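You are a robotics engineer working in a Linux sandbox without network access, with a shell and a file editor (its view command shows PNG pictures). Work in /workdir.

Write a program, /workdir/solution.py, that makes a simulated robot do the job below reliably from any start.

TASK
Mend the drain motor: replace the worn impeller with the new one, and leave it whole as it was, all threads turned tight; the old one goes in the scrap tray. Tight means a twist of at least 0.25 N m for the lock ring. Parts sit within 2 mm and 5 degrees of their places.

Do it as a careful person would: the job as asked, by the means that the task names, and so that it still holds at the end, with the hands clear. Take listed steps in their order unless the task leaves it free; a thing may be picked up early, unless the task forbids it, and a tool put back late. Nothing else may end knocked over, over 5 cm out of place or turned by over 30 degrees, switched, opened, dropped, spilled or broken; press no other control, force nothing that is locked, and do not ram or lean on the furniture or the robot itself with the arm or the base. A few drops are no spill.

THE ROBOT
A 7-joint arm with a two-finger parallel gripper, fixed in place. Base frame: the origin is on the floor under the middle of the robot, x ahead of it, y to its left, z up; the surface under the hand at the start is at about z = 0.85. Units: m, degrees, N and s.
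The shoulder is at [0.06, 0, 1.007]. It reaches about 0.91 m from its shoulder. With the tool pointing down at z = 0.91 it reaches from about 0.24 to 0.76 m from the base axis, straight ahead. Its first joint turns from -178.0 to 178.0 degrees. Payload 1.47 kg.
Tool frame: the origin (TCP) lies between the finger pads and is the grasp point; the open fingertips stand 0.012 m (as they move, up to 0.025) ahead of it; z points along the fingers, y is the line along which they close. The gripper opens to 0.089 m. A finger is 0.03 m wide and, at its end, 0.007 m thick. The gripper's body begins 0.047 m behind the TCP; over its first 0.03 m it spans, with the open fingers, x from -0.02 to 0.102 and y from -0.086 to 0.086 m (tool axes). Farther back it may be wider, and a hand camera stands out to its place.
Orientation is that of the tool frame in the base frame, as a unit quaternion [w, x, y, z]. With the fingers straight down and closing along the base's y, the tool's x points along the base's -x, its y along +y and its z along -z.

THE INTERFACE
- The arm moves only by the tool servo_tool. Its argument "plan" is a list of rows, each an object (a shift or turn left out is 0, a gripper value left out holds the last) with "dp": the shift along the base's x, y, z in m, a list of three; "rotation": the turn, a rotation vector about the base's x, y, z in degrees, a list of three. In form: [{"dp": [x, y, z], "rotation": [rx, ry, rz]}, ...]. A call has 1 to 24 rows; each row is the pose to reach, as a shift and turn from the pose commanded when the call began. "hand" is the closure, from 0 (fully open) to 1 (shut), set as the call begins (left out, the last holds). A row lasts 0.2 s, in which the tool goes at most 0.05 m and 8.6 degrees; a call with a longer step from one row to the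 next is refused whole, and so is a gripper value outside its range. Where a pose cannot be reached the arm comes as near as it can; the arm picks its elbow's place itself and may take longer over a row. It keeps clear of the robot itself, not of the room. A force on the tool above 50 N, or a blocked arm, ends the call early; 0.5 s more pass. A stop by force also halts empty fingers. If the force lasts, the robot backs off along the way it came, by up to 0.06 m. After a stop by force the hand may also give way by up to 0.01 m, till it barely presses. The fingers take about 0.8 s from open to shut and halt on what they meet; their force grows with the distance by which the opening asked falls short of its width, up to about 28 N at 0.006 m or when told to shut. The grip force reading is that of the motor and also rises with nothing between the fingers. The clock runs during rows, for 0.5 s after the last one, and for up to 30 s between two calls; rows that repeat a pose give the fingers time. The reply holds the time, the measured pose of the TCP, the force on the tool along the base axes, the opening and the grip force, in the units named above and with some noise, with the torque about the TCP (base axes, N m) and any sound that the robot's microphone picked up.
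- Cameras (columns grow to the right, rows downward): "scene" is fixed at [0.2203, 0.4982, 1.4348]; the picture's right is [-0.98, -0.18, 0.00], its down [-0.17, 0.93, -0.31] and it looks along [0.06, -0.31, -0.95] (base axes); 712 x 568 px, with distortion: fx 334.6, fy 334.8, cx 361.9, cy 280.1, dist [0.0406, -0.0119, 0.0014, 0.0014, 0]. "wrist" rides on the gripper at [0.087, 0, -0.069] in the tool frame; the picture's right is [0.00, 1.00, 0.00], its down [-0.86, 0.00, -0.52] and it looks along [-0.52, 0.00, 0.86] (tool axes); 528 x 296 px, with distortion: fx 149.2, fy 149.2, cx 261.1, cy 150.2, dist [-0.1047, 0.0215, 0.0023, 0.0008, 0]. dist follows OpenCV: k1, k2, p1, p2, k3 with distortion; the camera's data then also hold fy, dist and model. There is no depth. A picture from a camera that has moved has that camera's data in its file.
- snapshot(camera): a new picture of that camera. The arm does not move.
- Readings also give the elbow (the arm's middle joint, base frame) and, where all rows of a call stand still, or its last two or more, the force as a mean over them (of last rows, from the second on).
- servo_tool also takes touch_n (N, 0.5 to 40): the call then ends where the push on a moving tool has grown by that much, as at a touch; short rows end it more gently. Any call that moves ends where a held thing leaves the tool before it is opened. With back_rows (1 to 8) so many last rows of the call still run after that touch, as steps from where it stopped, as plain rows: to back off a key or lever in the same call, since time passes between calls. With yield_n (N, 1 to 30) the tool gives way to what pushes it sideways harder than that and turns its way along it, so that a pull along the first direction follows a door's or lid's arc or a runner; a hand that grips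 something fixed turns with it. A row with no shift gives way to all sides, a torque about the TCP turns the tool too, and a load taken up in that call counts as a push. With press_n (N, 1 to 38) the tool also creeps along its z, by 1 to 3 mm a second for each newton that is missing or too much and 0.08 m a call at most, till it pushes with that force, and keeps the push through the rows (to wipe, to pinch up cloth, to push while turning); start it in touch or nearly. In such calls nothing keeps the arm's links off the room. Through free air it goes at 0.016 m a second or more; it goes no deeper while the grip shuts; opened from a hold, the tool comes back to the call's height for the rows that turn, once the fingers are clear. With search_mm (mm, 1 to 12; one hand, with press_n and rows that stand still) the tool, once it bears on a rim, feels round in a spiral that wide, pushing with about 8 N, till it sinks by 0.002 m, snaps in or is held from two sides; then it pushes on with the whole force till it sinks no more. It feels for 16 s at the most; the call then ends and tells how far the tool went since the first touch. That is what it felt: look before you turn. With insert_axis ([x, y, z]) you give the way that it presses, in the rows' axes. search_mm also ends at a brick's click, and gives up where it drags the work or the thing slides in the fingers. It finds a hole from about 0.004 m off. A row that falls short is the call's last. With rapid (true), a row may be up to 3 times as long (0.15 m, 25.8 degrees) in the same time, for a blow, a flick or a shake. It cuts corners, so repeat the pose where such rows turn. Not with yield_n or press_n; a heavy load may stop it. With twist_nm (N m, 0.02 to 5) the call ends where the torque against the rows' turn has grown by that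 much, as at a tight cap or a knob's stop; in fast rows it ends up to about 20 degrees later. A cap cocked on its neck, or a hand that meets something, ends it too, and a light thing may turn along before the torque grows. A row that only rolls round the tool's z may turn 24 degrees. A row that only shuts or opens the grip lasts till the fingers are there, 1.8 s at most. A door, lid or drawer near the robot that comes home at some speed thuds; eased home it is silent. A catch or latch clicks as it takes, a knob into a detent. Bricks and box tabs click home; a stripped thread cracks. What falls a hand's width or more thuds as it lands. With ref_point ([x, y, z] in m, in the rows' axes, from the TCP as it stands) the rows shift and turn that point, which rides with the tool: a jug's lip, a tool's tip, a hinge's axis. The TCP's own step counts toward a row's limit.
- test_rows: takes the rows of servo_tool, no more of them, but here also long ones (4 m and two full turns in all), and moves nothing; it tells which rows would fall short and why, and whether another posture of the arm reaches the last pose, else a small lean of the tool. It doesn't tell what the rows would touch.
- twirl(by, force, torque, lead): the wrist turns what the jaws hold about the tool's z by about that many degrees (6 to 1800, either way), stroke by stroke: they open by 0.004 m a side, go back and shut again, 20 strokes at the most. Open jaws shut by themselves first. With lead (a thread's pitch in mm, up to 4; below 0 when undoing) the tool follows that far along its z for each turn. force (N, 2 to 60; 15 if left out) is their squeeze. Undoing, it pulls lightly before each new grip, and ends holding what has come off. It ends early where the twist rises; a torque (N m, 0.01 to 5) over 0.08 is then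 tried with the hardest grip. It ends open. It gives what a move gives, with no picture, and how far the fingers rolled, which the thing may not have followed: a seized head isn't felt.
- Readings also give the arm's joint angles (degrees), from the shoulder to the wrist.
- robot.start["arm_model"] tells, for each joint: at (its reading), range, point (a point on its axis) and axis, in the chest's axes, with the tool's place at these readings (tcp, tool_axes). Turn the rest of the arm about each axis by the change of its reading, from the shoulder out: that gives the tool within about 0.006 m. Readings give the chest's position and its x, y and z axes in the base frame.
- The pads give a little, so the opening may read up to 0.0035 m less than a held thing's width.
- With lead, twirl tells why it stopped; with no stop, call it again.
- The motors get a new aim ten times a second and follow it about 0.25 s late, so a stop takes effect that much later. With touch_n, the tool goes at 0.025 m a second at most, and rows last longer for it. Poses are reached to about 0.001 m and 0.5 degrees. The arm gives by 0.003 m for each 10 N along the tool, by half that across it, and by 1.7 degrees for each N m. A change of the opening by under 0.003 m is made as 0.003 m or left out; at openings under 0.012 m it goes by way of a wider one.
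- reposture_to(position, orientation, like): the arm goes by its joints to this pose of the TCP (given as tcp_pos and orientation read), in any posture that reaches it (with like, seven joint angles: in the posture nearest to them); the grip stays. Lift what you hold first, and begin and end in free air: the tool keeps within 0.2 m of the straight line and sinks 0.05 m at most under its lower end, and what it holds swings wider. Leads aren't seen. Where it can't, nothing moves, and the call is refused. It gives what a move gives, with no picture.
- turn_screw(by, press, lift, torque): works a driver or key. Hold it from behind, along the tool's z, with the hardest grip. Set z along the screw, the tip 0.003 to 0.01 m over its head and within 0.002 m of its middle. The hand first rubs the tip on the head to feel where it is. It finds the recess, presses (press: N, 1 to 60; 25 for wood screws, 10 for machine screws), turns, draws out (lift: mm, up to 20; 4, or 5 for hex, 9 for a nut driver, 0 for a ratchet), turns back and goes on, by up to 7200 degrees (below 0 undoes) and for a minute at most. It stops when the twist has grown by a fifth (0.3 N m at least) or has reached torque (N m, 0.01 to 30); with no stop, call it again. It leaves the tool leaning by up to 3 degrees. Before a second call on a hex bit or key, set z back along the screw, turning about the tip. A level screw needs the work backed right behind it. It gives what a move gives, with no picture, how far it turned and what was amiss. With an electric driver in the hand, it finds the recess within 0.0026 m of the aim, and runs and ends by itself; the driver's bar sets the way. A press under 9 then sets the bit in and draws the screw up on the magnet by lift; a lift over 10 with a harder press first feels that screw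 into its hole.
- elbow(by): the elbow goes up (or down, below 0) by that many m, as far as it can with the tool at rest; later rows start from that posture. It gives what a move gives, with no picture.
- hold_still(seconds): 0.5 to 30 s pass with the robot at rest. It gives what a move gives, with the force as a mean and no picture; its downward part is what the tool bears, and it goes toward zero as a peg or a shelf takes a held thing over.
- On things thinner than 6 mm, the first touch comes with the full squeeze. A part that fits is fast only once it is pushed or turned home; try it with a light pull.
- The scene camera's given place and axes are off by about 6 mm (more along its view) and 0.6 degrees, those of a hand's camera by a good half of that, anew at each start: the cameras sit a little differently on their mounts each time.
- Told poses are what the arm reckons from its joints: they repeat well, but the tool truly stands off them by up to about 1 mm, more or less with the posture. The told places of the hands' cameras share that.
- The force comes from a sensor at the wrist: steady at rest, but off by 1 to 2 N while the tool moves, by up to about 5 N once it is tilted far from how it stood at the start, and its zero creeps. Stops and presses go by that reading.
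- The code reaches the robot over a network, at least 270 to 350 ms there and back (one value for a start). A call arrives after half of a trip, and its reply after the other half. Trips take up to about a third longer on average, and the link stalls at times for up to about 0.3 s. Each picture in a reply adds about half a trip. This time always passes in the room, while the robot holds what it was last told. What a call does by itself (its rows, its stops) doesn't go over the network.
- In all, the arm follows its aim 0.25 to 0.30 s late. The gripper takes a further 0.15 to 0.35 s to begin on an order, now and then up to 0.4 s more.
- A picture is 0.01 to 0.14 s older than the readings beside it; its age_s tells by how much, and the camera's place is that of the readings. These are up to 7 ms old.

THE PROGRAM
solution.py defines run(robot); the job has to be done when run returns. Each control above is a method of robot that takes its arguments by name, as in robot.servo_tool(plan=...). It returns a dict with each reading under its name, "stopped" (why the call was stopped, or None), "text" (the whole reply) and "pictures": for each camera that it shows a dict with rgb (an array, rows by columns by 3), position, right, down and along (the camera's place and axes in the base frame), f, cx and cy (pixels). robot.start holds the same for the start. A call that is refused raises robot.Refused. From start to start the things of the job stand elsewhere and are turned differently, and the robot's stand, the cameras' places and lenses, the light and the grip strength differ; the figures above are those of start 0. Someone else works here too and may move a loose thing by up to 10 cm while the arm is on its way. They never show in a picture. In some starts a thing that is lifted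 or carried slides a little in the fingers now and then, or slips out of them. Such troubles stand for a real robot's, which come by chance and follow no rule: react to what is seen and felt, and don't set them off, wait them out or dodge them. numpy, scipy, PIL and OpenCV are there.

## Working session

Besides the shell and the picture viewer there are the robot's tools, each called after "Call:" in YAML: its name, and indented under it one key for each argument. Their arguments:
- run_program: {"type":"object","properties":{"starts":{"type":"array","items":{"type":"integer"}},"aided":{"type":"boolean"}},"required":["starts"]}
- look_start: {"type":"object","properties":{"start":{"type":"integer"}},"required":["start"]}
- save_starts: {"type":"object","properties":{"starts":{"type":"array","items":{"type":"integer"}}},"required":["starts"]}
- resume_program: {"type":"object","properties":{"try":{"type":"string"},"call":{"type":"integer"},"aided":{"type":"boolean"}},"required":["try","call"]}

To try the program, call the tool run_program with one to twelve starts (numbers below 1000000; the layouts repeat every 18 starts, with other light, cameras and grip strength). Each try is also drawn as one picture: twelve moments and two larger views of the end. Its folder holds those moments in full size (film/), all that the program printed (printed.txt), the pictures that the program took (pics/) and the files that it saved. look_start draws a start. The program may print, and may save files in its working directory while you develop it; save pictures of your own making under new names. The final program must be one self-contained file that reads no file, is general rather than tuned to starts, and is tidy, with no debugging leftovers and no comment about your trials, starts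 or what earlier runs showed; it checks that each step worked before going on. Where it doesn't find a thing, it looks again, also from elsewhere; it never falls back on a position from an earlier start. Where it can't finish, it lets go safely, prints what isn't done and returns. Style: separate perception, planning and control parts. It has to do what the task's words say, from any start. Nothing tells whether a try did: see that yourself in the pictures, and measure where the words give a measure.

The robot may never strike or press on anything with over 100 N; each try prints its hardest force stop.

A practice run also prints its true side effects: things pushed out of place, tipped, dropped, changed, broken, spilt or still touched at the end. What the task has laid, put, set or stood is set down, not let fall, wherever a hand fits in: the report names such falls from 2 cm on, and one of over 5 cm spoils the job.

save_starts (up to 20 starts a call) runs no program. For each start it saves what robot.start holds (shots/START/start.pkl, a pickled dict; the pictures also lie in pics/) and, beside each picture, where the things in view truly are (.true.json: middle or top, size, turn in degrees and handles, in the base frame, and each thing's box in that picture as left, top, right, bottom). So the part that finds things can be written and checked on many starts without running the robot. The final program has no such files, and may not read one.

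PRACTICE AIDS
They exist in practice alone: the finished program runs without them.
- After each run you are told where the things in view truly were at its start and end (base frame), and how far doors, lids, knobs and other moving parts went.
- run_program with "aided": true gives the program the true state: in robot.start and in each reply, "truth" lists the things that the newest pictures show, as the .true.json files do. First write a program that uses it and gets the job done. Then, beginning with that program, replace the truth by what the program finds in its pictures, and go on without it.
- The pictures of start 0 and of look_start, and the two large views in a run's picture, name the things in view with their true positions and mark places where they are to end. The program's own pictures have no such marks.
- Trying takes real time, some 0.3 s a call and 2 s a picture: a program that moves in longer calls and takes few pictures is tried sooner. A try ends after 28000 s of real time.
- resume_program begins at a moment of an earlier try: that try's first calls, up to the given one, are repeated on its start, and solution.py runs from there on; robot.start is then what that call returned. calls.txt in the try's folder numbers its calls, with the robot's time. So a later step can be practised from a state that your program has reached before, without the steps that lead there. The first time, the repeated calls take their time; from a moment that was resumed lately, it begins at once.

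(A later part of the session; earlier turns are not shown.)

View /workdir/runs/040_start3017/film.png

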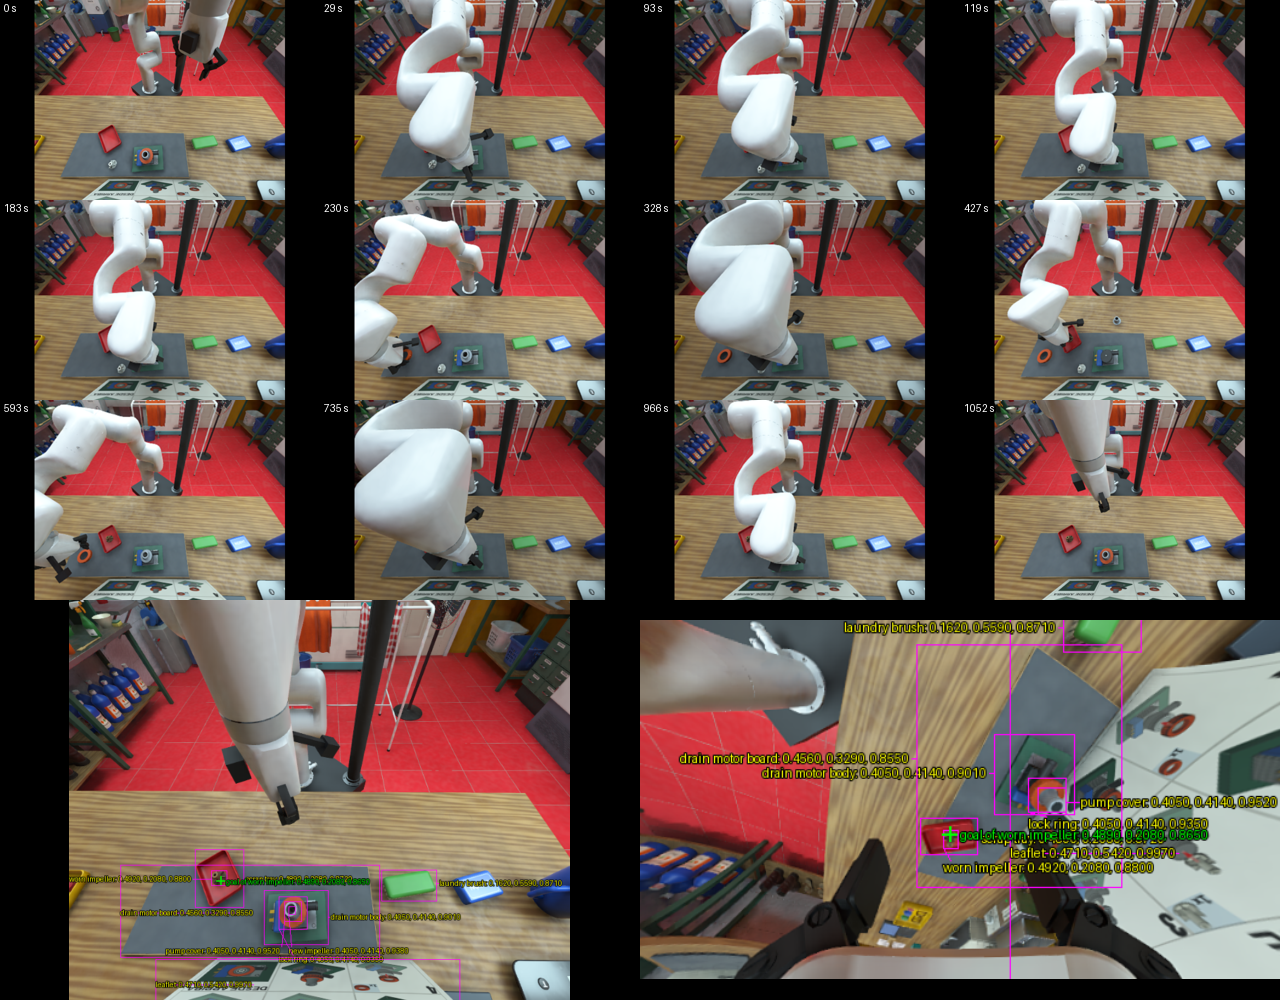

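View /workdir/runs/040_start3019/film.png

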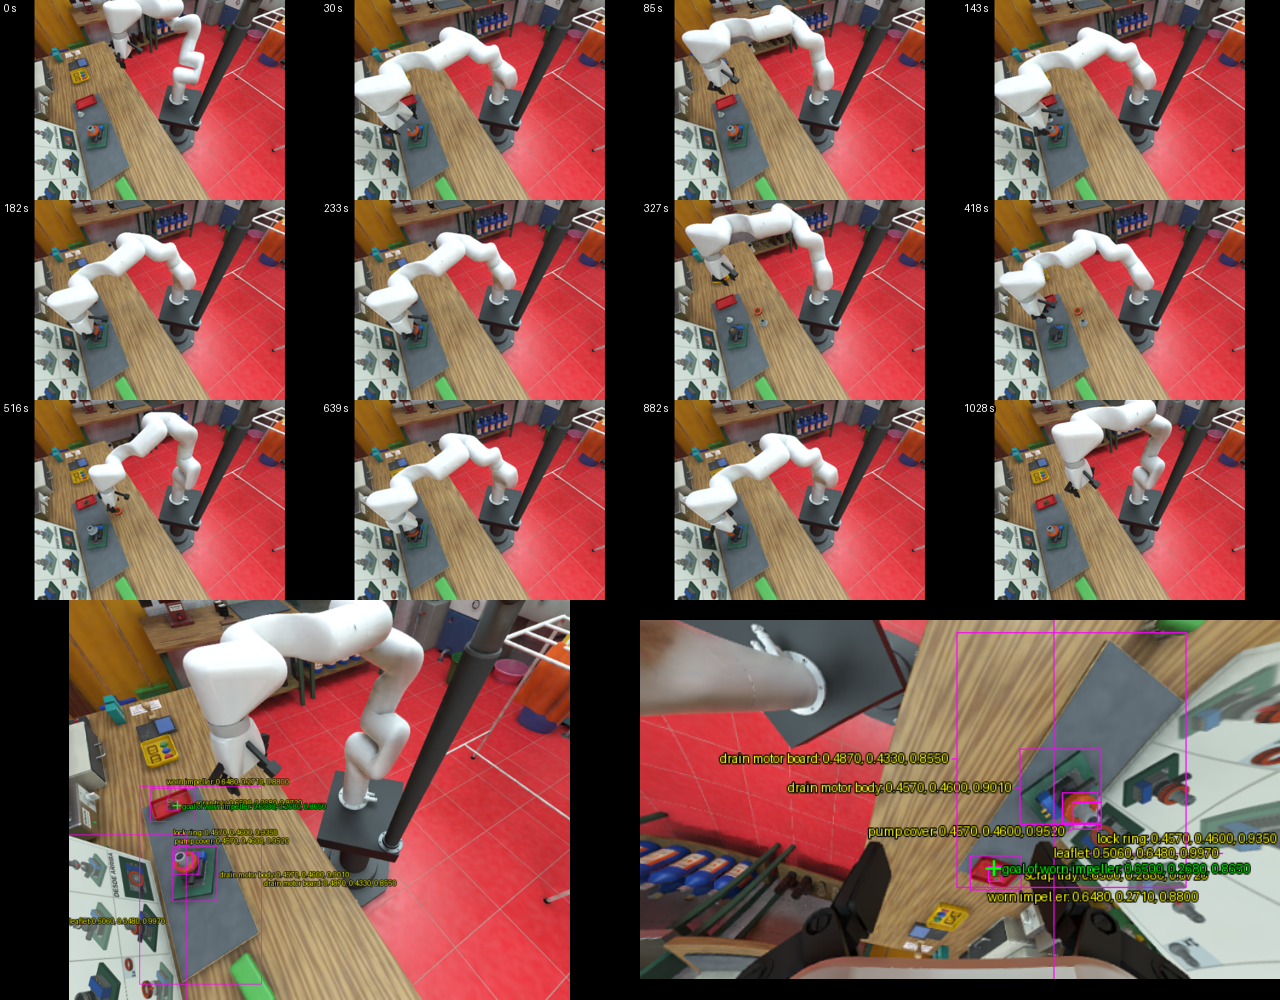

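View /workdir/runs/040_start3020/film.png

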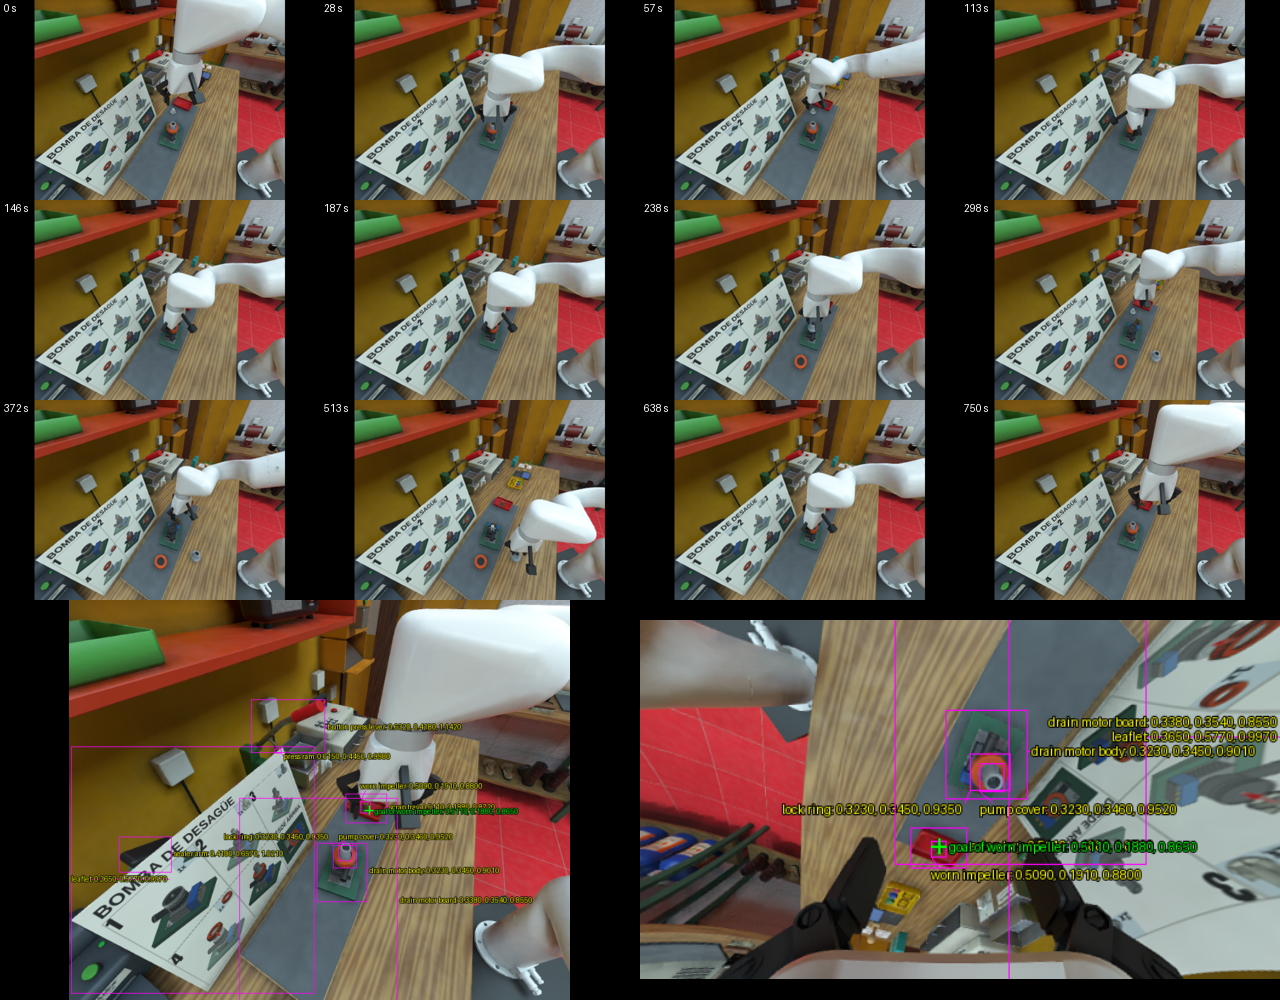

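```bash
cd /workdir && sed -n 250,378p solution.py && sed -n 1686,1770p solution.py; cat dev/build.sh; ls dev src
```

```text
# The things of the job. Each has its origin in the middle of its foot.

RING_SECTION = [(24.4, 0), (28, 0.4), (28, 15.9, True), (16.8, 16.9, True), (17.6, 12), (24.4, 12)]
COVER_SECTION = [(17, 0), (19.5, 0), (19.5, 4.5), (23, 5), (23.65, 8.3), (16.5, 8.3), (12.3, 17.2),
                 (12.55, 42.6), (8.7, 42.6, True), (8.3, 17)]
IMPELLER_SECTION = [(3, 0, True), (17.1, 0.3), (17.1, 2.1), (6.7, 2.1), (6.95, 30.1, True),
                    (3, 31, True)]
VANES_SECTION = [(7.5, 2), (16, 2), (16, 11), (7.5, 11)]
VANE_SWEEP = 2
HUB_SECTION = [(3, 14), (6.8, 14), (6.95, 30.1, True), (3, 31, True)]
HOUSING_SECTION = [(0, 66.3), (23.95, 66.3), (23.9, 73.8), (0, 73.8)]
BASE = Box((-70, -50, 0), (70, 50, 8))
PLATE = Box((-46, -29, 8), (46, 29, 10.5))
STACK = Box((-26, -26, 8), (26, 26, 33))
COIL = Box((24, -30.5, 8), (46.5, 30.5, 39))
TERMINALS = Box((46, -12, 14), (58, 12, 39))
SPOUT = Box((-54, -20, 43), (-15, -2, 61))
HEAD = Box((-24, -24, 50), (24, 24, 74))
BOARD = Box((-280, -95, -11), (280, 95, 0))
TRAY = Box((-40, -60, 0), (40, 60, 22))
TRAY_FLOOR = 4 * MM
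TRAY_SOLIDS = [Box((-40, -60, 0), (40, 60, 4))] + [
    wall for side in (-1, 1) for wall in (Box((37 * side, -60, 0), (40 * side, 60, 22)),
                                          Box((-40, 57 * side, 0), (40, 60 * side, 22)))]
MOTOR_SOLIDS = [BASE, PLATE, STACK, COIL, TERMINALS, SPOUT,
                Lathe([(0, 8), (24, 8), (24, 74.5), (3, 74.5), (3, 79.5), (0, 79.5)])]
THREAD_PITCH, THREAD_LENGTH = 3 * MM, 8 * MM
THREAD_TURN = 360 * THREAD_LENGTH / THREAD_PITCH


class Grip:
    """A way to hold a part where it has this width. The pitch is the angle between the fingers
    and the part's axis; for each pitch, heights tells how far up the axis the fingertips go."""

    def __init__(self, width, heights):
        self.width, self.opening = width * MM, (width + 16) * MM
        self.pitches, self.heights = list(heights), np.array(list(heights.values())) * MM


class Part:
    """A loose, round part. Its seat is its height on the motor, it looks the same again after
    a turn by period, and it can be set down at any of the tilts."""

    def __init__(self, name, colour, section, seat, period, tilts, grips, rough=()):
        self.name, self.colour, self.period, self.tilts = name, colour, period, tilts
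        self.seat, self.grips = seat * MM, grips
        self.shape = Shape([Lathe(section)], [Lathe(extra) for extra in rough])
        self.seated = Lathe(section, self.seat)
        cloud = np.random.default_rng(0).uniform(-1, 1, (3000, 3)) * self.shape.bounds.half
        cloud += self.shape.bounds.middle
        self.body = cloud[self.shape.solids[0].contains(cloud)][:40]

    def grip(self, pitch=0):
        return next(grip for grip in self.grips if abs(pitch) < grip.pitches[-1] + 5)


def attitudes(tilts, step=20):
    """Rotations that tip an upright part by each of the tilts, toward all sides."""
    return [turn(heading(yaw), tilt) for tilt in tilts
            for yaw in range(0, 360 if tilt % 180 else 1, step)]


RING = Part("lock ring", "orange", RING_SECTION, seat=65.5, period=10, tilts=(0, 25, 90, 180),
            grips=[Grip(54.5, {0: 2, 30: 13, 60: 18, 120: 0, 150: 4, 180: 15})])
COVER = Part("pump cover", "pale", COVER_SECTION, seat=70, period=360, tilts=(0, 35, 108),
             grips=[Grip(24.5, {0: 21, 30: 29, 60: 35, 180: 36})])
WORN, NEW = (Part(name, colour, IMPELLER_SECTION, seat=62, period=60, tilts=(0, 38, 115),
                  grips=[Grip(13.5, {0: 16.5, 30: 24, 40: 26}), Grip(33, {50: 10, 90: 9, 180: 7})],
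                  rough=[VANES_SECTION])
             for name, colour in (("worn impeller", "brown"), ("new impeller", "white")))
PARTS = (WORN, NEW, COVER, RING)


def head_shape(parts):
    """The motor's round head as it looks with these parts on it."""
    if COVER in parts:
        return Shape([part.seated for part in (COVER, RING) if part in parts])
    return Shape([Lathe(HOUSING_SECTION)] + [Lathe(HUB_SECTION, part.seat) for part in parts])


def motor_shape(parts):
    neck = Lathe([(0, 33), (22, 33), (22, 65), (0, 65)])
    return Shape([BASE, COIL] + head_shape(parts).solids, [STACK, SPOUT, neck])


def finger_reach(opening):
    """How far the fingertips stand ahead of the TCP."""
    return float(np.interp(opening / MM, [0, 13, 25, 40, 56, 70, 89],
                           [24.7, 25.4, 25.4, 24.4, 22.2, 19.0, 12.4])) * MM


def hand_boxes(opening):
    """The fingers, the gripper's body and the camera, in the tool frame."""
    tip, inner = finger_reach(opening) / MM, opening / MM / 2
    boxes = [Box((-20, -50, -77), (30, 50, -47))]
    for side in (-1, 1):
        for half, outer, near, far in ((15, 7, tip - 45, tip), (12, 13, tip - 45, tip - 12),
                                       (17, 18, tip - 55, tip - 38), (17, 42, -77, tip - 55)):
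            boxes.append(Box((-half, side * inner, near), (half, side * (inner + outer), far)))
    return boxes


CAMERA_PLACE, CAMERA_AXIS = np.array([0.087, 0, -0.069]), unit([-0.5172, 0, 0.8558])
CAMERA_BODY = Box((30, -25, -100), (102, 25, -55))
WRIST_BODY = Lathe([(45, -80), (48, -130), (52, -180), (52, -230), (52, -280), (0, -280)][::-1])


# ======================================================================================
# Perception
# ======================================================================================

# Ranges of log(red/green), log(blue/green) and log brightness, with the bench's wood as measure.
COLOURS = {
    "wood": ((0.02, 0.32), (-0.58, -0.17), (-0.7, 0.4)),
    "grey": ((-0.24, 0.01), (-0.03, 0.18), (-0.75, -0.05)),
    "green": ((-0.9, -0.27), (-0.25, 0.03), (-1.0, -0.05)),
    "blue": ((-1.6, -0.2), (0.3, 1.3), (-1.2, 0.8)),
    "orange": ((0.42, 1.2), (-1.0, -0.18), (-1.0, 0.6)),
    "red": ((0.42, 3.0), (-0.13, 0.5), (-1.0, 0.6)),
    "pale": ((-0.28, 0.05), (-0.1, 0.2), (-0.5, 0.7)),
    "white": ((-0.26, 0.06), (-0.16, 0.09), (-0.3, 0.8)),
    "brown": ((0.03, 0.45), (-0.62, -0.14), (-1.3, 0.0)),
}
WOOD_TINT = np.array([0.15, -0.34])


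class View:
    """One picture, with the pose of the camera that took it."""
        self.locate_tray()
        self.locate(NEW)

    def set_aside(self, part):
        if not self.world.out_of_the_way(part):
            self.take(part)
            self.park()

    def worn_is_scrapped(self):
        world = self.world
        self.locate_tray(() if WORN in world.mounted else self.locate(WORN))
        return WORN in world.loose and world.in_tray(world.loose[WORN])

    def scrap_worn(self):
        world, arm = self.world, self.arm
        if self.worn_is_scrapped():
            return
        self.take(WORN)
        self.go(tool_down(world.tray.p + 0.11 * UP - 0.03 * heading(self.yaw), self.yaw))
        self.locate_tray([self.look()])
        tool = world.setting_down(WORN, arm.hold, world.tray_spots(), self.yaw)
        if not tool:
            raise Setback("there is no room to reach into the scrap tray")
        self.set_down(tool)
        if not self.worn_is_scrapped():
            raise Setback("the worn impeller is not in the tray")

    def line_up(self, part):
        """Brings the held part before the motor and checks both, the motor less strictly once
        it has been measured afresh. Gives the tool's pose with the part in its seat."""
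        world, arm = self.world, self.arm
        for tolerance in (0.8 * MM, 1.5 * MM, 2 * MM):
            yaw = azimuth(world.motor.p) + world.stroke()[1] if part is RING else self.yaw
            tool = world.placing(part, arm.hold, [world.seat(part)], yaw, part.period)
            if not tool:
                raise Setback(f"there is no room to fit the {part.name}")
            self.go(tool.shifted((world.rise(part) + 0.016) * UP - 0.04 * tool.R[:, 0]))
            view = self.look(past_part=False)
            if has_slid(view, part, arm.hold):
                raise Setback(f"the {part.name} has slid in the fingers")
            view.mask((view.tool @ arm.hold).out(part.shape.skin))
            if motor_stands(view, world.motor, world.mounted, tolerance):
                return tool
            self.measure_motor()
        raise Setback("the motor does not stay in place")

    def seat_part(self, part):
        """Takes a part and lowers it into its seat, the lock ring onto its thread."""
        world, arm = self.world, self.arm
        if not self.take(part):
            self.park()
            if not self.take(part):
                raise Setback(f"the {part.name} does not stand yet")
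        tool = self.line_up(part)
        above = tool.shifted((world.rise(part) + 0.016) * UP)
        rest = tool.shifted(THREAD_LENGTH * UP) if part is RING else tool
        arm.move(above)
        arm.move(above.shifted(-8 * MM * UP))
        arm.feel(rest.shifted(-7 * MM * UP), 4 if part is RING else 6)
        if arm.measured.p[2] > rest.p[2] + 1.5 * MM:
            arm.feel_for_hole()
        if arm.measured.p[2] > rest.p[2] + 1.5 * MM:
            arm.move(Pose(at_height(arm.pose.p, above.p[2]), arm.pose.R), step=0.01)
            raise Setback(f"the {part.name} does not go into its seat")

    def fit_on(self, part):
        world, arm = self.world, self.arm
        self.seat_part(part)
        if part is RING:
            world.loose[RING] = world.seat(RING).shifted(THREAD_LENGTH * UP)
            self.run_down()
            self.tighten()
        world.loose.pop(part, None)
        world.mounted.append(part)
        arm.set_opening(part.grip().opening)
        arm.back_off(0.035)
        try:
            if not sits(self.measure_motor(), part, world.seat(part)):
                raise Setback(f"the {part.name} does not sit in its place")
        except Setback:
            world.mounted.remove(part)
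            world.loose[part] = world.seat(part)
            raise

    def withdraw(self):
#!/bin/bash
# build.sh [dev]  -> solution.py
cd /workdir
cat src/*.py > dev/sol.py
if [ "$1" = dev ]; then cat dev/sol.py dev/hook.py ${2:+dev/$2.py} > solution.py; elif [ "$1" = final ]; then cp dev/sol.py solution.py; fi
dev:
base.py
bench.py
bench2.py
bench3.py
breakaway.py
build.sh
data.py
drops.py
e1.py
e2.py
e3.py
e4.py
e5.py
e6.py
e7.py
e8.py
e9.py
fallback1.py
final_0705.py
final_0725.py
geo.py
hook.py
lg.sh
moves.py
names.py
pairs.pkl
pp.sh
replay.py
shifts.py
sol.py
src_backup_0340
src_backup_0525
src_backup_0715
sub.py
tips.py
tips2.py
tools.py
traybench.py
vis.py

src:
10_geometry.py
15_things.py
20_perception.py
30_planning.py
40_control.py
50_job.py
```

```bash
cd /workdir && for s in 3017 3019; do echo == $s; awk '{printf "%s:%s:%s ", $1,$2,substr($4,1,4)} END{print ""}' runs/040_start$s/calls.txt | fold -w 220 | tail -16; done; cat dev/hook.py | head -120
```

```text
== 3017
5:serv 158:428.9:serv 159:430.8:serv 160:432.7:serv 161:434.3:serv 162:436.4:serv 163:436.9:snap 164:441.0:serv 165:441.3:snap 166:454.8:serv 167:455.2:snap 168:459.4:serv 169:459.8:snap 170:471.3:serv 171:473.7:serv 172
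:479.1:serv 173:484.3:serv 174:485.8:serv 175:486.1:snap 176:487.6:serv 177:491.6:serv 178:493.3:serv 179:495.1:serv 180:500.6:serv 181:505.7:serv 182:507.0:serv 183:507.3:snap 184:509.2:serv 185:510.6:serv 186:514.4:ser
v 187:515.8:serv 188:517.7:serv 189:519.7:serv 190:521.5:serv 191:523.6:serv 192:524.0:snap 193:528.2:serv 194:528.5:snap 195:532.8:serv 196:533.2:snap 197:537.4:serv 198:537.8:snap 199:540.2:serv 200:541.9:serv 201:545.
0:serv 202:545.3:snap 203:546.7:serv 204:550.6:serv 205:552.2:serv 206:554.1:serv 207:558.2:serv 208:558.5:snap 209:560.4:serv 210:561.6:serv 211:565.9:serv 212:567.5:serv 213:569.3:serv 214:571.2:serv 215:572.8:serv 216
:575.5:serv 217:575.9:snap 218:580.1:serv 219:580.4:snap 220:585.7:serv 221:586.0:snap 222:590.2:serv 223:590.5:snap 224:593.0:serv 225:594.8:serv 226:598.4:serv 227:598.8:snap 228:600.2:serv 229:604.1:serv 230:606.4:ser
v 231:608.3:serv 232:613.0:serv 233:613.4:snap 234:615.4:serv 235:616.6:serv 236:621.5:serv 237:622.9:serv 238:624.3:serv 239:626.5:serv 240:631.1:serv 241:633.0:serv 242:637.5:serv 243:639.6:serv 244:644.1:serv 245:646.
0:serv 246:650.4:serv 247:652.6:serv 248:656.8:serv 249:658.7:serv 250:663.0:serv 251:665.1:serv 252:669.6:serv 253:671.1:serv 254:675.7:serv 255:678.0:serv 256:682.5:serv 257:683.9:serv 258:688.5:serv 259:690.6:serv 260
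:695.1:serv 261:696.6:serv 262:701.1:serv 263:703.0:serv 264:707.5:serv 265:709.2:serv 266:713.7:serv 267:715.9:serv 268:719.4:serv 269:721.0:serv 270:722.9:serv 271:726.6:serv 272:728.0:repo 273:731.2:serv 274:731.6:sna
p 275:735.5:serv 276:736.9:serv 277:739.6:serv 278:740.0:snap 279:744.2:serv 280:744.5:snap 281:746.6:serv 282:747.0:snap 283:751.0:serv 284:751.3:snap 285:753.7:serv 286:755.2:serv 287:760.0:serv 288:760.3:snap 289:761.
9:serv 290:765.8:serv 291:767.8:serv 292:771.1:serv 293:775.0:serv 294:776.7:serv 295:781.1:serv 296:783.3:serv 297:787.8:serv 298:789.2:serv 299:793.7:serv 300:795.9:serv 301:800.4:serv 302:802.0:serv 303:806.5:serv 304
:808.8:serv 305:813.2:serv 306:815.0:serv 307:819.4:serv 308:821.6:serv 309:826.1:serv 310:827.8:serv 311:832.2:serv 312:834.2:serv 313:838.5:serv 314:840.0:serv 315:844.5:serv 316:846.7:serv 317:851.2:serv 318:852.6:ser
v 319:853.8:serv 320:855.4:serv 321:859.9:serv 322:861.9:serv 323:866.4:serv 324:867.9:serv 325:873.7:serv 326:876.0:serv 327:878.0:serv 328:878.4:snap 329:880.4:serv 330:881.7:serv 331:886.8:serv 332:888.6:serv 333:889.
8:serv 334:892.1:serv 335:896.3:serv 336:897.8:serv 337:902.1:serv 338:904.3:serv 339:908.8:serv 340:910.3:serv 341:914.8:serv 342:917.1:serv 343:921.6:serv 344:923.3:serv 345:927.7:serv 346:930.0:serv 347:934.5:serv 348
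:935.9:serv 349:940.4:serv 350:942.6:serv 351:947.1:serv 352:948.6:serv 353:953.0:serv 354:955.5:serv 355:959.9:serv 356:961.7:serv 357:966.2:serv 358:968.4:serv 359:973.7:serv 360:979.0:serv 361:981.8:serv 362:983.3:ser
v 363:987.8:serv 364:990.1:serv 365:995.5:serv 366:997.5:serv 367:998.9:serv 368:1001.8:serv 369:1004.0:serv 370:1005.3:serv 371:1006.9:serv 372:1008.4:serv 373:1009.8:serv 374:1011.5:serv 375:1013.4:serv 376:1015.2:serv
 377:1016.7:serv 378:1018.4:serv 379:1018.7:snap 380:1023.0:serv 381:1023.3:snap 382:1027.8:serv 383:1028.2:snap 384:1032.5:serv 385:1032.8:snap 386:1044.0:serv 387:1046.1:serv 388:1050.2:serv 389:1051.4:repo 
== 3019
4.9:serv 158:436.1:serv 159:439.8:serv 160:441.4:serv 161:443.3:serv 162:445.1:serv 163:447.0:serv 164:449.6:serv 165:449.9:snap 166:454.0:serv 167:454.3:snap 168:458.1:serv 169:458.4:snap 170:462.7:serv 171:463.0:snap 1
72:465.4:serv 173:467.0:serv 174:469.9:serv 175:470.1:snap 176:471.6:serv 177:475.6:serv 178:477.2:serv 179:479.1:serv 180:483.0:serv 181:483.3:snap 182:485.2:serv 183:486.4:serv 184:490.6:serv 185:492.0:serv 186:493.9:s
erv 187:495.7:serv 188:497.3:serv 189:500.0:serv 190:500.3:snap 191:504.6:serv 192:504.9:snap 193:509.1:serv 194:509.4:snap 195:513.7:serv 196:514.0:snap 197:516.4:serv 198:517.9:serv 199:520.3:serv 200:520.6:snap 201:52
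2.0:serv 202:526.1:serv 203:528.1:serv 204:529.9:serv 205:534.3:serv 206:534.5:snap 207:536.3:serv 208:537.5:serv 209:542.5:serv 210:543.9:serv 211:545.1:serv 212:547.3:serv 213:551.7:serv 214:553.6:serv 215:558.0:serv 2
16:560.2:serv 217:564.6:serv 218:566.5:serv 219:570.9:serv 220:573.1:serv 221:577.5:serv 222:579.0:serv 223:583.4:serv 224:585.4:serv 225:589.8:serv 226:591.6:serv 227:596.1:serv 228:598.1:serv 229:602.5:serv 230:603.9:s
erv 231:608.4:serv 232:610.5:serv 233:615.0:serv 234:616.8:serv 235:621.2:serv 236:623.4:serv 237:627.6:serv 238:629.1:serv 239:633.3:serv 240:635.3:serv 241:638.6:serv 242:640.0:serv 243:642.1:serv 244:646.3:serv 245:64
7.6:repo 246:650.8:serv 247:651.1:snap 248:654.8:serv 249:656.3:serv 250:658.9:serv 251:659.2:snap 252:663.5:serv 253:663.8:snap 254:665.8:serv 255:666.1:snap 256:670.1:serv 257:670.4:snap 258:672.8:serv 259:674.2:serv 2
60:679.1:serv 261:679.4:snap 262:681.0:serv 263:684.8:serv 264:687.0:serv 265:690.2:serv 266:694.3:serv 267:695.7:serv 268:700.1:serv 269:702.3:serv 270:706.7:serv 271:708.2:serv 272:712.6:serv 273:714.9:serv 274:719.3:s
erv 275:721.0:serv 276:725.4:serv 277:727.6:serv 278:732.0:serv 279:733.6:serv 280:738.1:serv 281:740.2:serv 282:744.7:serv 283:746.7:serv 284:751.2:serv 285:753.1:serv 286:757.6:serv 287:759.0:serv 288:763.5:serv 289:76
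5.6:serv 290:770.1:serv 291:771.5:serv 292:772.7:serv 293:774.5:serv 294:779.0:serv 295:781.0:serv 296:785.4:serv 297:786.9:serv 298:791.9:serv 299:793.4:serv 300:795.4:serv 301:795.7:snap 302:797.8:serv 303:798.1:snap 3
04:801.8:serv 305:805.2:serv 306:806.6:serv 307:808.4:serv 308:813.1:serv 309:814.2:repo 310:817.4:serv 311:817.8:snap 312:821.2:serv 313:822.7:serv 314:826.6:serv 315:826.9:snap 316:831.1:serv 317:831.4:snap 318:833.9:s
erv 319:835.1:serv 320:838.1:serv 321:838.5:snap 322:839.9:serv 323:843.9:serv 324:846.1:serv 325:847.9:serv 326:851.6:serv 327:851.9:snap 328:853.9:serv 329:855.1:serv 330:860.1:serv 331:861.5:serv 332:862.7:serv 333:86
4.9:serv 334:869.3:serv 335:871.2:serv 336:875.6:serv 337:877.6:serv 338:882.0:serv 339:883.5:serv 340:887.9:serv 341:890.1:serv 342:894.5:serv 343:896.1:serv 344:900.6:serv 345:902.7:serv 346:907.2:serv 347:908.8:serv 3
48:913.2:serv 349:915.4:serv 350:919.8:serv 351:921.5:serv 352:925.9:serv 353:928.1:serv 354:932.5:serv 355:934.1:serv 356:938.6:serv 357:940.8:serv 358:946.0:serv 359:951.2:serv 360:953.9:serv 361:955.3:serv 362:959.7:s
erv 363:961.9:serv 364:967.1:serv 365:969.5:serv 366:970.9:serv 367:973.8:serv 368:975.8:serv 369:977.0:serv 370:978.5:serv 371:979.9:serv 372:981.3:serv 373:982.8:serv 374:984.6:serv 375:986.4:serv 376:988.3:serv 377:98
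9.9:serv 378:991.8:serv 379:992.1:snap 380:996.4:serv 381:996.7:snap 382:1001.8:serv 383:1002.1:snap 384:1006.4:serv 385:1006.7:snap 386:1019.2:serv 387:1021.1:serv 388:1026.3:serv 389:1027.6:repo 


# ---- development hook (not part of the final program) ----
import pickle as _pk, traceback as _tb, time as _time
np.set_printoptions(precision=2, suppress=True, linewidth=170)
_T = {}
_N = [0]; _L = {}
class _Spy:
    def __init__(s, r): s.r = r; s.Refused = r.Refused; s.start = r.start; s.note(r.start)
    def note(s, rep):
        for t in rep.get('truth', []) or []:
            if isinstance(t, dict): _T[t['name']] = t
        return rep
    def __getattr__(s, n):
        f = getattr(s.r, n)
        def g(**k):
            rep = s.note(f(**k))
            for l in rep['text'].split('\n'):
                if l.startswith(('sound', 'heard')): print('   !', l[:100])
            if rep.get('stopped') and 'touch_n' not in k and 'twist_nm' not in k: print('   ! stop', n, rep['stopped'][:150])
            if 'out of reach' in rep['text']: print('   ! short', [l[:200] for l in rep['text'].split('\n') if 'out of reach' in l])
            return rep
        return g
_pic = Arm.picture
def _picture(self):
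    p = _pic(self); q = dict(p)
    q.update(tcp=self.reading['tcp_pos'], q=self.reading['orientation'], width=self.opening, truth=dict(_T), corr=(_J[0].camera.correction.p, _J[0].camera.correction.R),
             part=self.part and self.part.name, hold=self.part and (self.hold.p, self.hold.R))
    if self.part and self.part.name in _T:
        t = _T[self.part.name]; d = (self.measured.into(t['centre']) - self.hold.out(self.part.shape.bounds.middle)) / MM
        if np.abs(d).max() > 1.6 or t['tilt'] > 2: print('   true hold', self.part.name, d, t['tilt'], 'v', _N[0] + 1)
    for n, t in _T.items():
        if 'centre' in t and n in ('drain motor body', 'scrap tray', 'new impeller', 'worn impeller', 'pump cover', 'lock ring'):
            o = _L.get(n)
            if o is not None and level_gap(o, t['centre']) > 0.004 and not (self.part and self.part.name == n): print('   true moved', n, (np.array(t['centre']) - o) / MM, 'tilt', t['tilt'], 'v', _N[0] + 1)
            _L[n] = None if self.part and self.part.name == n else np.array(t['centre'])
    _N[0] += 1; _pk.dump(q, open(f'v{_N[0]:03d}.pkl', 'wb'))
    return p
Arm.picture = _picture
_J = []
def _cmp(name, pose, mid):
    t = _T.get(name)
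    if t and pose: return f"{name[:9]} {np.round((pose.out(mid) - t['centre']) / MM, 1)} tilt {pose.tilt:.0f}/{t['tilt']}"
    return f"{name[:9]} {pose and np.round(pose.p, 3)}"
def _wrap(name):
    f = getattr(Job, name)
    def g(self, *a, **k):
        try: return f(self, *a, **k)
        finally:
            w = self.world; tag = ''
            if w and name in ('calibrate', 'measure_motor'): tag = _cmp('drain motor body', w.motor, [0, 0, 0.04]) + f' yaw {bearing(w.motor.R[:, 0]):.1f} p {np.round(w.motor.p / MM, 2)}'
            if name == 'calibrate': c = self.camera.correction; tag += f' mount {c.p / MM} {Rotation.from_matrix(c.R).as_rotvec(degrees=True)}'
            if name == 'locate': tag = _cmp(a[0].name, w.loose.get(a[0]), a[0].shape.bounds.middle)
            print(f"[{self.arm.reading['time']:.0f}s v{_N[0]}] {name} {[getattr(x, 'name', '') for x in a]} {tag} j{np.round(self.arm.reading['joint angles']).astype(int).tolist()}")
    setattr(Job, name, g)
for _n in ('survey', 'calibrate', 'measure_motor', 'locate', 'take', 'let_go', 'recover', 'push_out'): _wrap(_n)
def _fw(name, show):
    f = globals()[name]
    def g(*a, **k):
        r = f(*a, **k); print('  ', name, show(r, *a)); return r
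    globals()[name] = g
def _sits(r, views, part, seat):
    shape = Shape([Lathe(HUB_SECTION)]) if part in (WORN, NEW) else part.shape
    seen = fit(views, shape, seat, (2, 2, 3, 3, 3, 0))[0]
    return f'{part.name} {r} {(seen.out(shape.bounds.middle) - seat.out(shape.bounds.middle)) / MM} {seen.tilt:.1f} {match(views, shape, seen):.2f}'
_fw('sits', _sits)
_fw('find_part', lambda r, views, part, *a: r and f'{part.name} score {measure(views, part, r)[1]:.2f}')
_tw = Arm.twist
def _twist(self, d, pitch, rate, **k):
    r = _tw(self, d, pitch, rate, **k)
    if pitch == 0: print('   tighten', self.torque, self.opening)
    return r
Arm.twist = _twist
_ffh = Arm.feel_for_hole
def _feel_for_hole(self):
    p = self.measured.p; _ffh(self); print('   search', (self.measured.p - p) / MM, self.reading['text'].split('\n')[-1][:200])
Arm.feel_for_hole = _feel_for_hole
def run(robot):
    j = Job(_Spy(robot)); _J[:] = [j]
    import io, contextlib
    buf = open('log.txt', 'w', buffering=1)
    with contextlib.redirect_stdout(buf):
        try: j.run()
        except Exception: print(_tb.format_exc())
        print('cpu', _time.process_time())
    print(open('log.txt').read().split('\n')[-3][:200])
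```

```bash
cd /workdir && cat > dev/peek.py <<'EOF'
def run(robot):
    s = robot.start
    print(s["text"][:900])
    r = robot.snapshot(camera="wrist")
    for t in r.get("truth", []) or []:
        if isinstance(t, dict) and t["name"] in ("lock ring", "drain motor body", "pump cover"):
            print(t)
EOF
cp dev/peek.py solution.py
```

```text
(no output)
```

Call:
resume_program:
  try: "040_start3017"
  call: 268
  aided: true

```text
start 3017: the program ran to its end; ended at 720 s after 1 calls; force stops 0; side effects: dp ring is still touched; picture: runs/041_start3017/film.png
truly, at the start (base frame, m): drain motor body middle [0.405, 0.413, 0.901], turned -41.0 degrees; new impeller middle [0.537, 0.318, 0.876], turned 73.0 degrees; pump cover middle [0.405, 0.413, 0.952], turned -41.0 degrees; lock ring middle [0.405, 0.413, 0.935], turned -41.0 degrees; worn impeller middle [0.405, 0.413, 0.938], turned -41.0 degrees; scrap top [0.489, 0.207, 0.865], turned 171.0 degrees; laundry brush middle [0.162, 0.559, 0.871], turned -35.0 degrees; leaflet middle [0.471, 0.542, 0.997], turned -45.0 degrees
truly, at the end (base frame, m): drain motor body middle [0.405, 0.414, 0.901], turned -41.0 degrees; pump cover middle [0.405, 0.414, 0.952], turned -44.0 degrees; lock ring middle [0.405, 0.414, 0.935], turned -12.0 degrees; worn impeller middle [0.492, 0.208, 0.88], turned -42.0 degrees; scrap top [0.489, 0.208, 0.865], turned 171.0 degrees; leaflet middle [0.471, 0.542, 0.997], turned -45.0 degrees; drain motor board middle [0.456, 0.329, 0.855], turned -45.0 degrees; scrap tray middle [0.489, 0.208, 0.872], turned 171.0 degrees; laundry brush middle [0.162, 0.559, 0.871], turned -35.0 degrees
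truly, parts that move: print key slides from 0 (shut) to 3 (open) mm: -0 at the start, -0 to -0 on the way, -0 at the end; printer switch turns from 0 (shut) to 50 (open) degrees: -0 at the start, -0 to -0 on the way, -0 at the end
time: 719.4
tcp_pos: [0.4052, 0.4134, 0.9541]
orientation: [0.0, 0.48, 0.877, 0.002]
force: [-1.1, 0.0, 0.5]
ft_torque: [-0.01, -0.06, -0.32]
gripper_width: 0.0536
grasp_force: 27.6
joint angles: [34.7, 14.1, 17.1, 102.2, -4.5, 64.1, -69.3]
elbow: [0.1503, 0.0809, 1.279]
joints allow a turn about the tool's z of: [250.0, -110.0]
chest position: [-0.0001, -0.0001, 1.007]
chest axes: [[1.0, 0.0, 0.0], [0.0, 1.0, 0.0], [0.0, 0.0, 1.0]]
stopped in row 14: the torque grew by the amount asked; the commanded pose is now the measured one
{'name': 'drain motor body', 'centre': [0.405, 0.414, 0.901], 'size': [0.14, 0.1, 0.08], 'yaw': -41.0, 'tilt': 0, 'foot_top_z': [0.861, 0.941]}
{'name': 'pump cover', 'centre': [0.405, 0.414, 0.952], 'size': [0.047, 0.047, 0.043], 'yaw': -44.0, 'tilt': 0, 'foot_top_z': [0.931, 0.974]}
{'name': 'lock ring', 'centre': [0.405, 0.414, 0.935], 'size': [0.056, 0.056, 0.017], 'yaw': -12.0, 'tilt': 0, 'foot_top_z': [0.927, 0.944]}
```

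Call:
resume_program:
  try: "040_start3019"
  call: 241
  aided: true

```text
start 3019: the program ran to its end; ended at 639 s after 1 calls; force stops 0; side effects: dp ring is still touched; picture: runs/042_start3019/film.png
truly, at the start (base frame, m): drain motor body middle [0.456, 0.459, 0.901], turned -67.0 degrees; new impeller middle [0.633, 0.357, 0.876], turned 107.0 degrees; pump cover middle [0.456, 0.459, 0.952], turned -67.0 degrees; lock ring middle [0.456, 0.459, 0.935], turned -67.0 degrees; scrap top [0.65, 0.267, 0.865], turned -45.0 degrees; scrap tray middle [0.65, 0.267, 0.872], turned -45.0 degrees
truly, at the end (base frame, m): drain motor body middle [0.457, 0.46, 0.901], turned -67.0 degrees; pump cover middle [0.457, 0.46, 0.952], turned -69.0 degrees; lock ring middle [0.457, 0.46, 0.935], turned -24.0 degrees; worn impeller middle [0.647, 0.27, 0.88], turned -72.0 degrees; scrap top [0.65, 0.268, 0.865], turned -45.0 degrees; drain motor board middle [0.487, 0.433, 0.855], turned -45.0 degrees; leaflet middle [0.506, 0.648, 0.997], turned -45.0 degrees; scrap tray middle [0.65, 0.268, 0.872], turned -45.0 degrees; laundry brush middle [0.198, 0.665, 0.871], turned -35.0 degrees
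truly, parts that move: press ram slides from 0 (shut) to 52 (open) mm: -0 at the start, -0 to -0 on the way, -0 at the end; ultrasonic timer turns from 0 (shut) to 270 (open) degrees: 0 at the start, 0 to 0 on the way, 0 at the end
time: 638.6
tcp_pos: [0.4571, 0.4597, 0.9545]
orientation: [-0.002, 0.456, 0.89, 0.001]
force: [-0.2, 0.8, 1.2]
ft_torque: [0.08, -0.06, -0.22]
gripper_width: 0.0557
grasp_force: 27.5
joint angles: [57.5, 28.0, -11.2, 81.8, 5.7, 70.7, -80.0]
elbow: [0.167, 0.149, 1.241]
joints allow a turn about the tool's z of: [280.0, -100.0]
chest position: [-0.0, 0.0001, 1.007]
chest axes: [[1.0, 0.0, 0.0], [0.0, 1.0, 0.0], [0.0, 0.0, 1.0]]
stopped in row 13: the torque grew by the amount asked; the commanded pose is now the measured one
{'name': 'drain motor body', 'centre': [0.457, 0.46, 0.901], 'size': [0.14, 0.1, 0.08], 'yaw': -67.0, 'tilt': 0, 'foot_top_z': [0.861, 0.941]}
{'name': 'pump cover', 'centre': [0.457, 0.46, 0.952], 'size': [0.047, 0.047, 0.043], 'yaw': -69.0, 'tilt': 0, 'foot_top_z': [0.931, 0.974]}
{'name': 'lock ring', 'centre': [0.457, 0.46, 0.935], 'size': [0.056, 0.056, 0.017], 'yaw': -24.0, 'tilt': 0, 'foot_top_z': [0.927, 0.944]}
```

```bash
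cd /workdir && cp dev/final_0725.py solution.py && cmp solution.py runs/040_start3017/solution.py && echo restored; sed -n 888,900p solution.py; python - <<'EOF'
import runpy
g=runpy.run_path('/workdir/solution.py')
print('ring grip above ring foot', g['gripping'](g['RING'],0,0,0).p)
EOF
```

```text
restored
                      for box in hand_boxes(opening) + [CAMERA_BODY]] + [WRIST_BODY.skin(25 * MM)])


def gripping(part, pitch, spin, depth):
    """The tool's pose in a part's frame as it grips the part. Pitched, its fingers reach
    across the part's axis by up to depth."""
    R, across = turn(UP, spin) @ turn([0, 1, 0], pitch) @ DOWNWARD, abs(np.sin(np.radians(pitch)))
    grip = part.grip(pitch)
    height = np.interp(abs(pitch), grip.pitches, grip.heights)
    return Pose(height * UP - (finger_reach(grip.width) - depth * across) * R[:, 2], R)


class World:
ring grip above ring foot [0.         0.         0.02440625]
```

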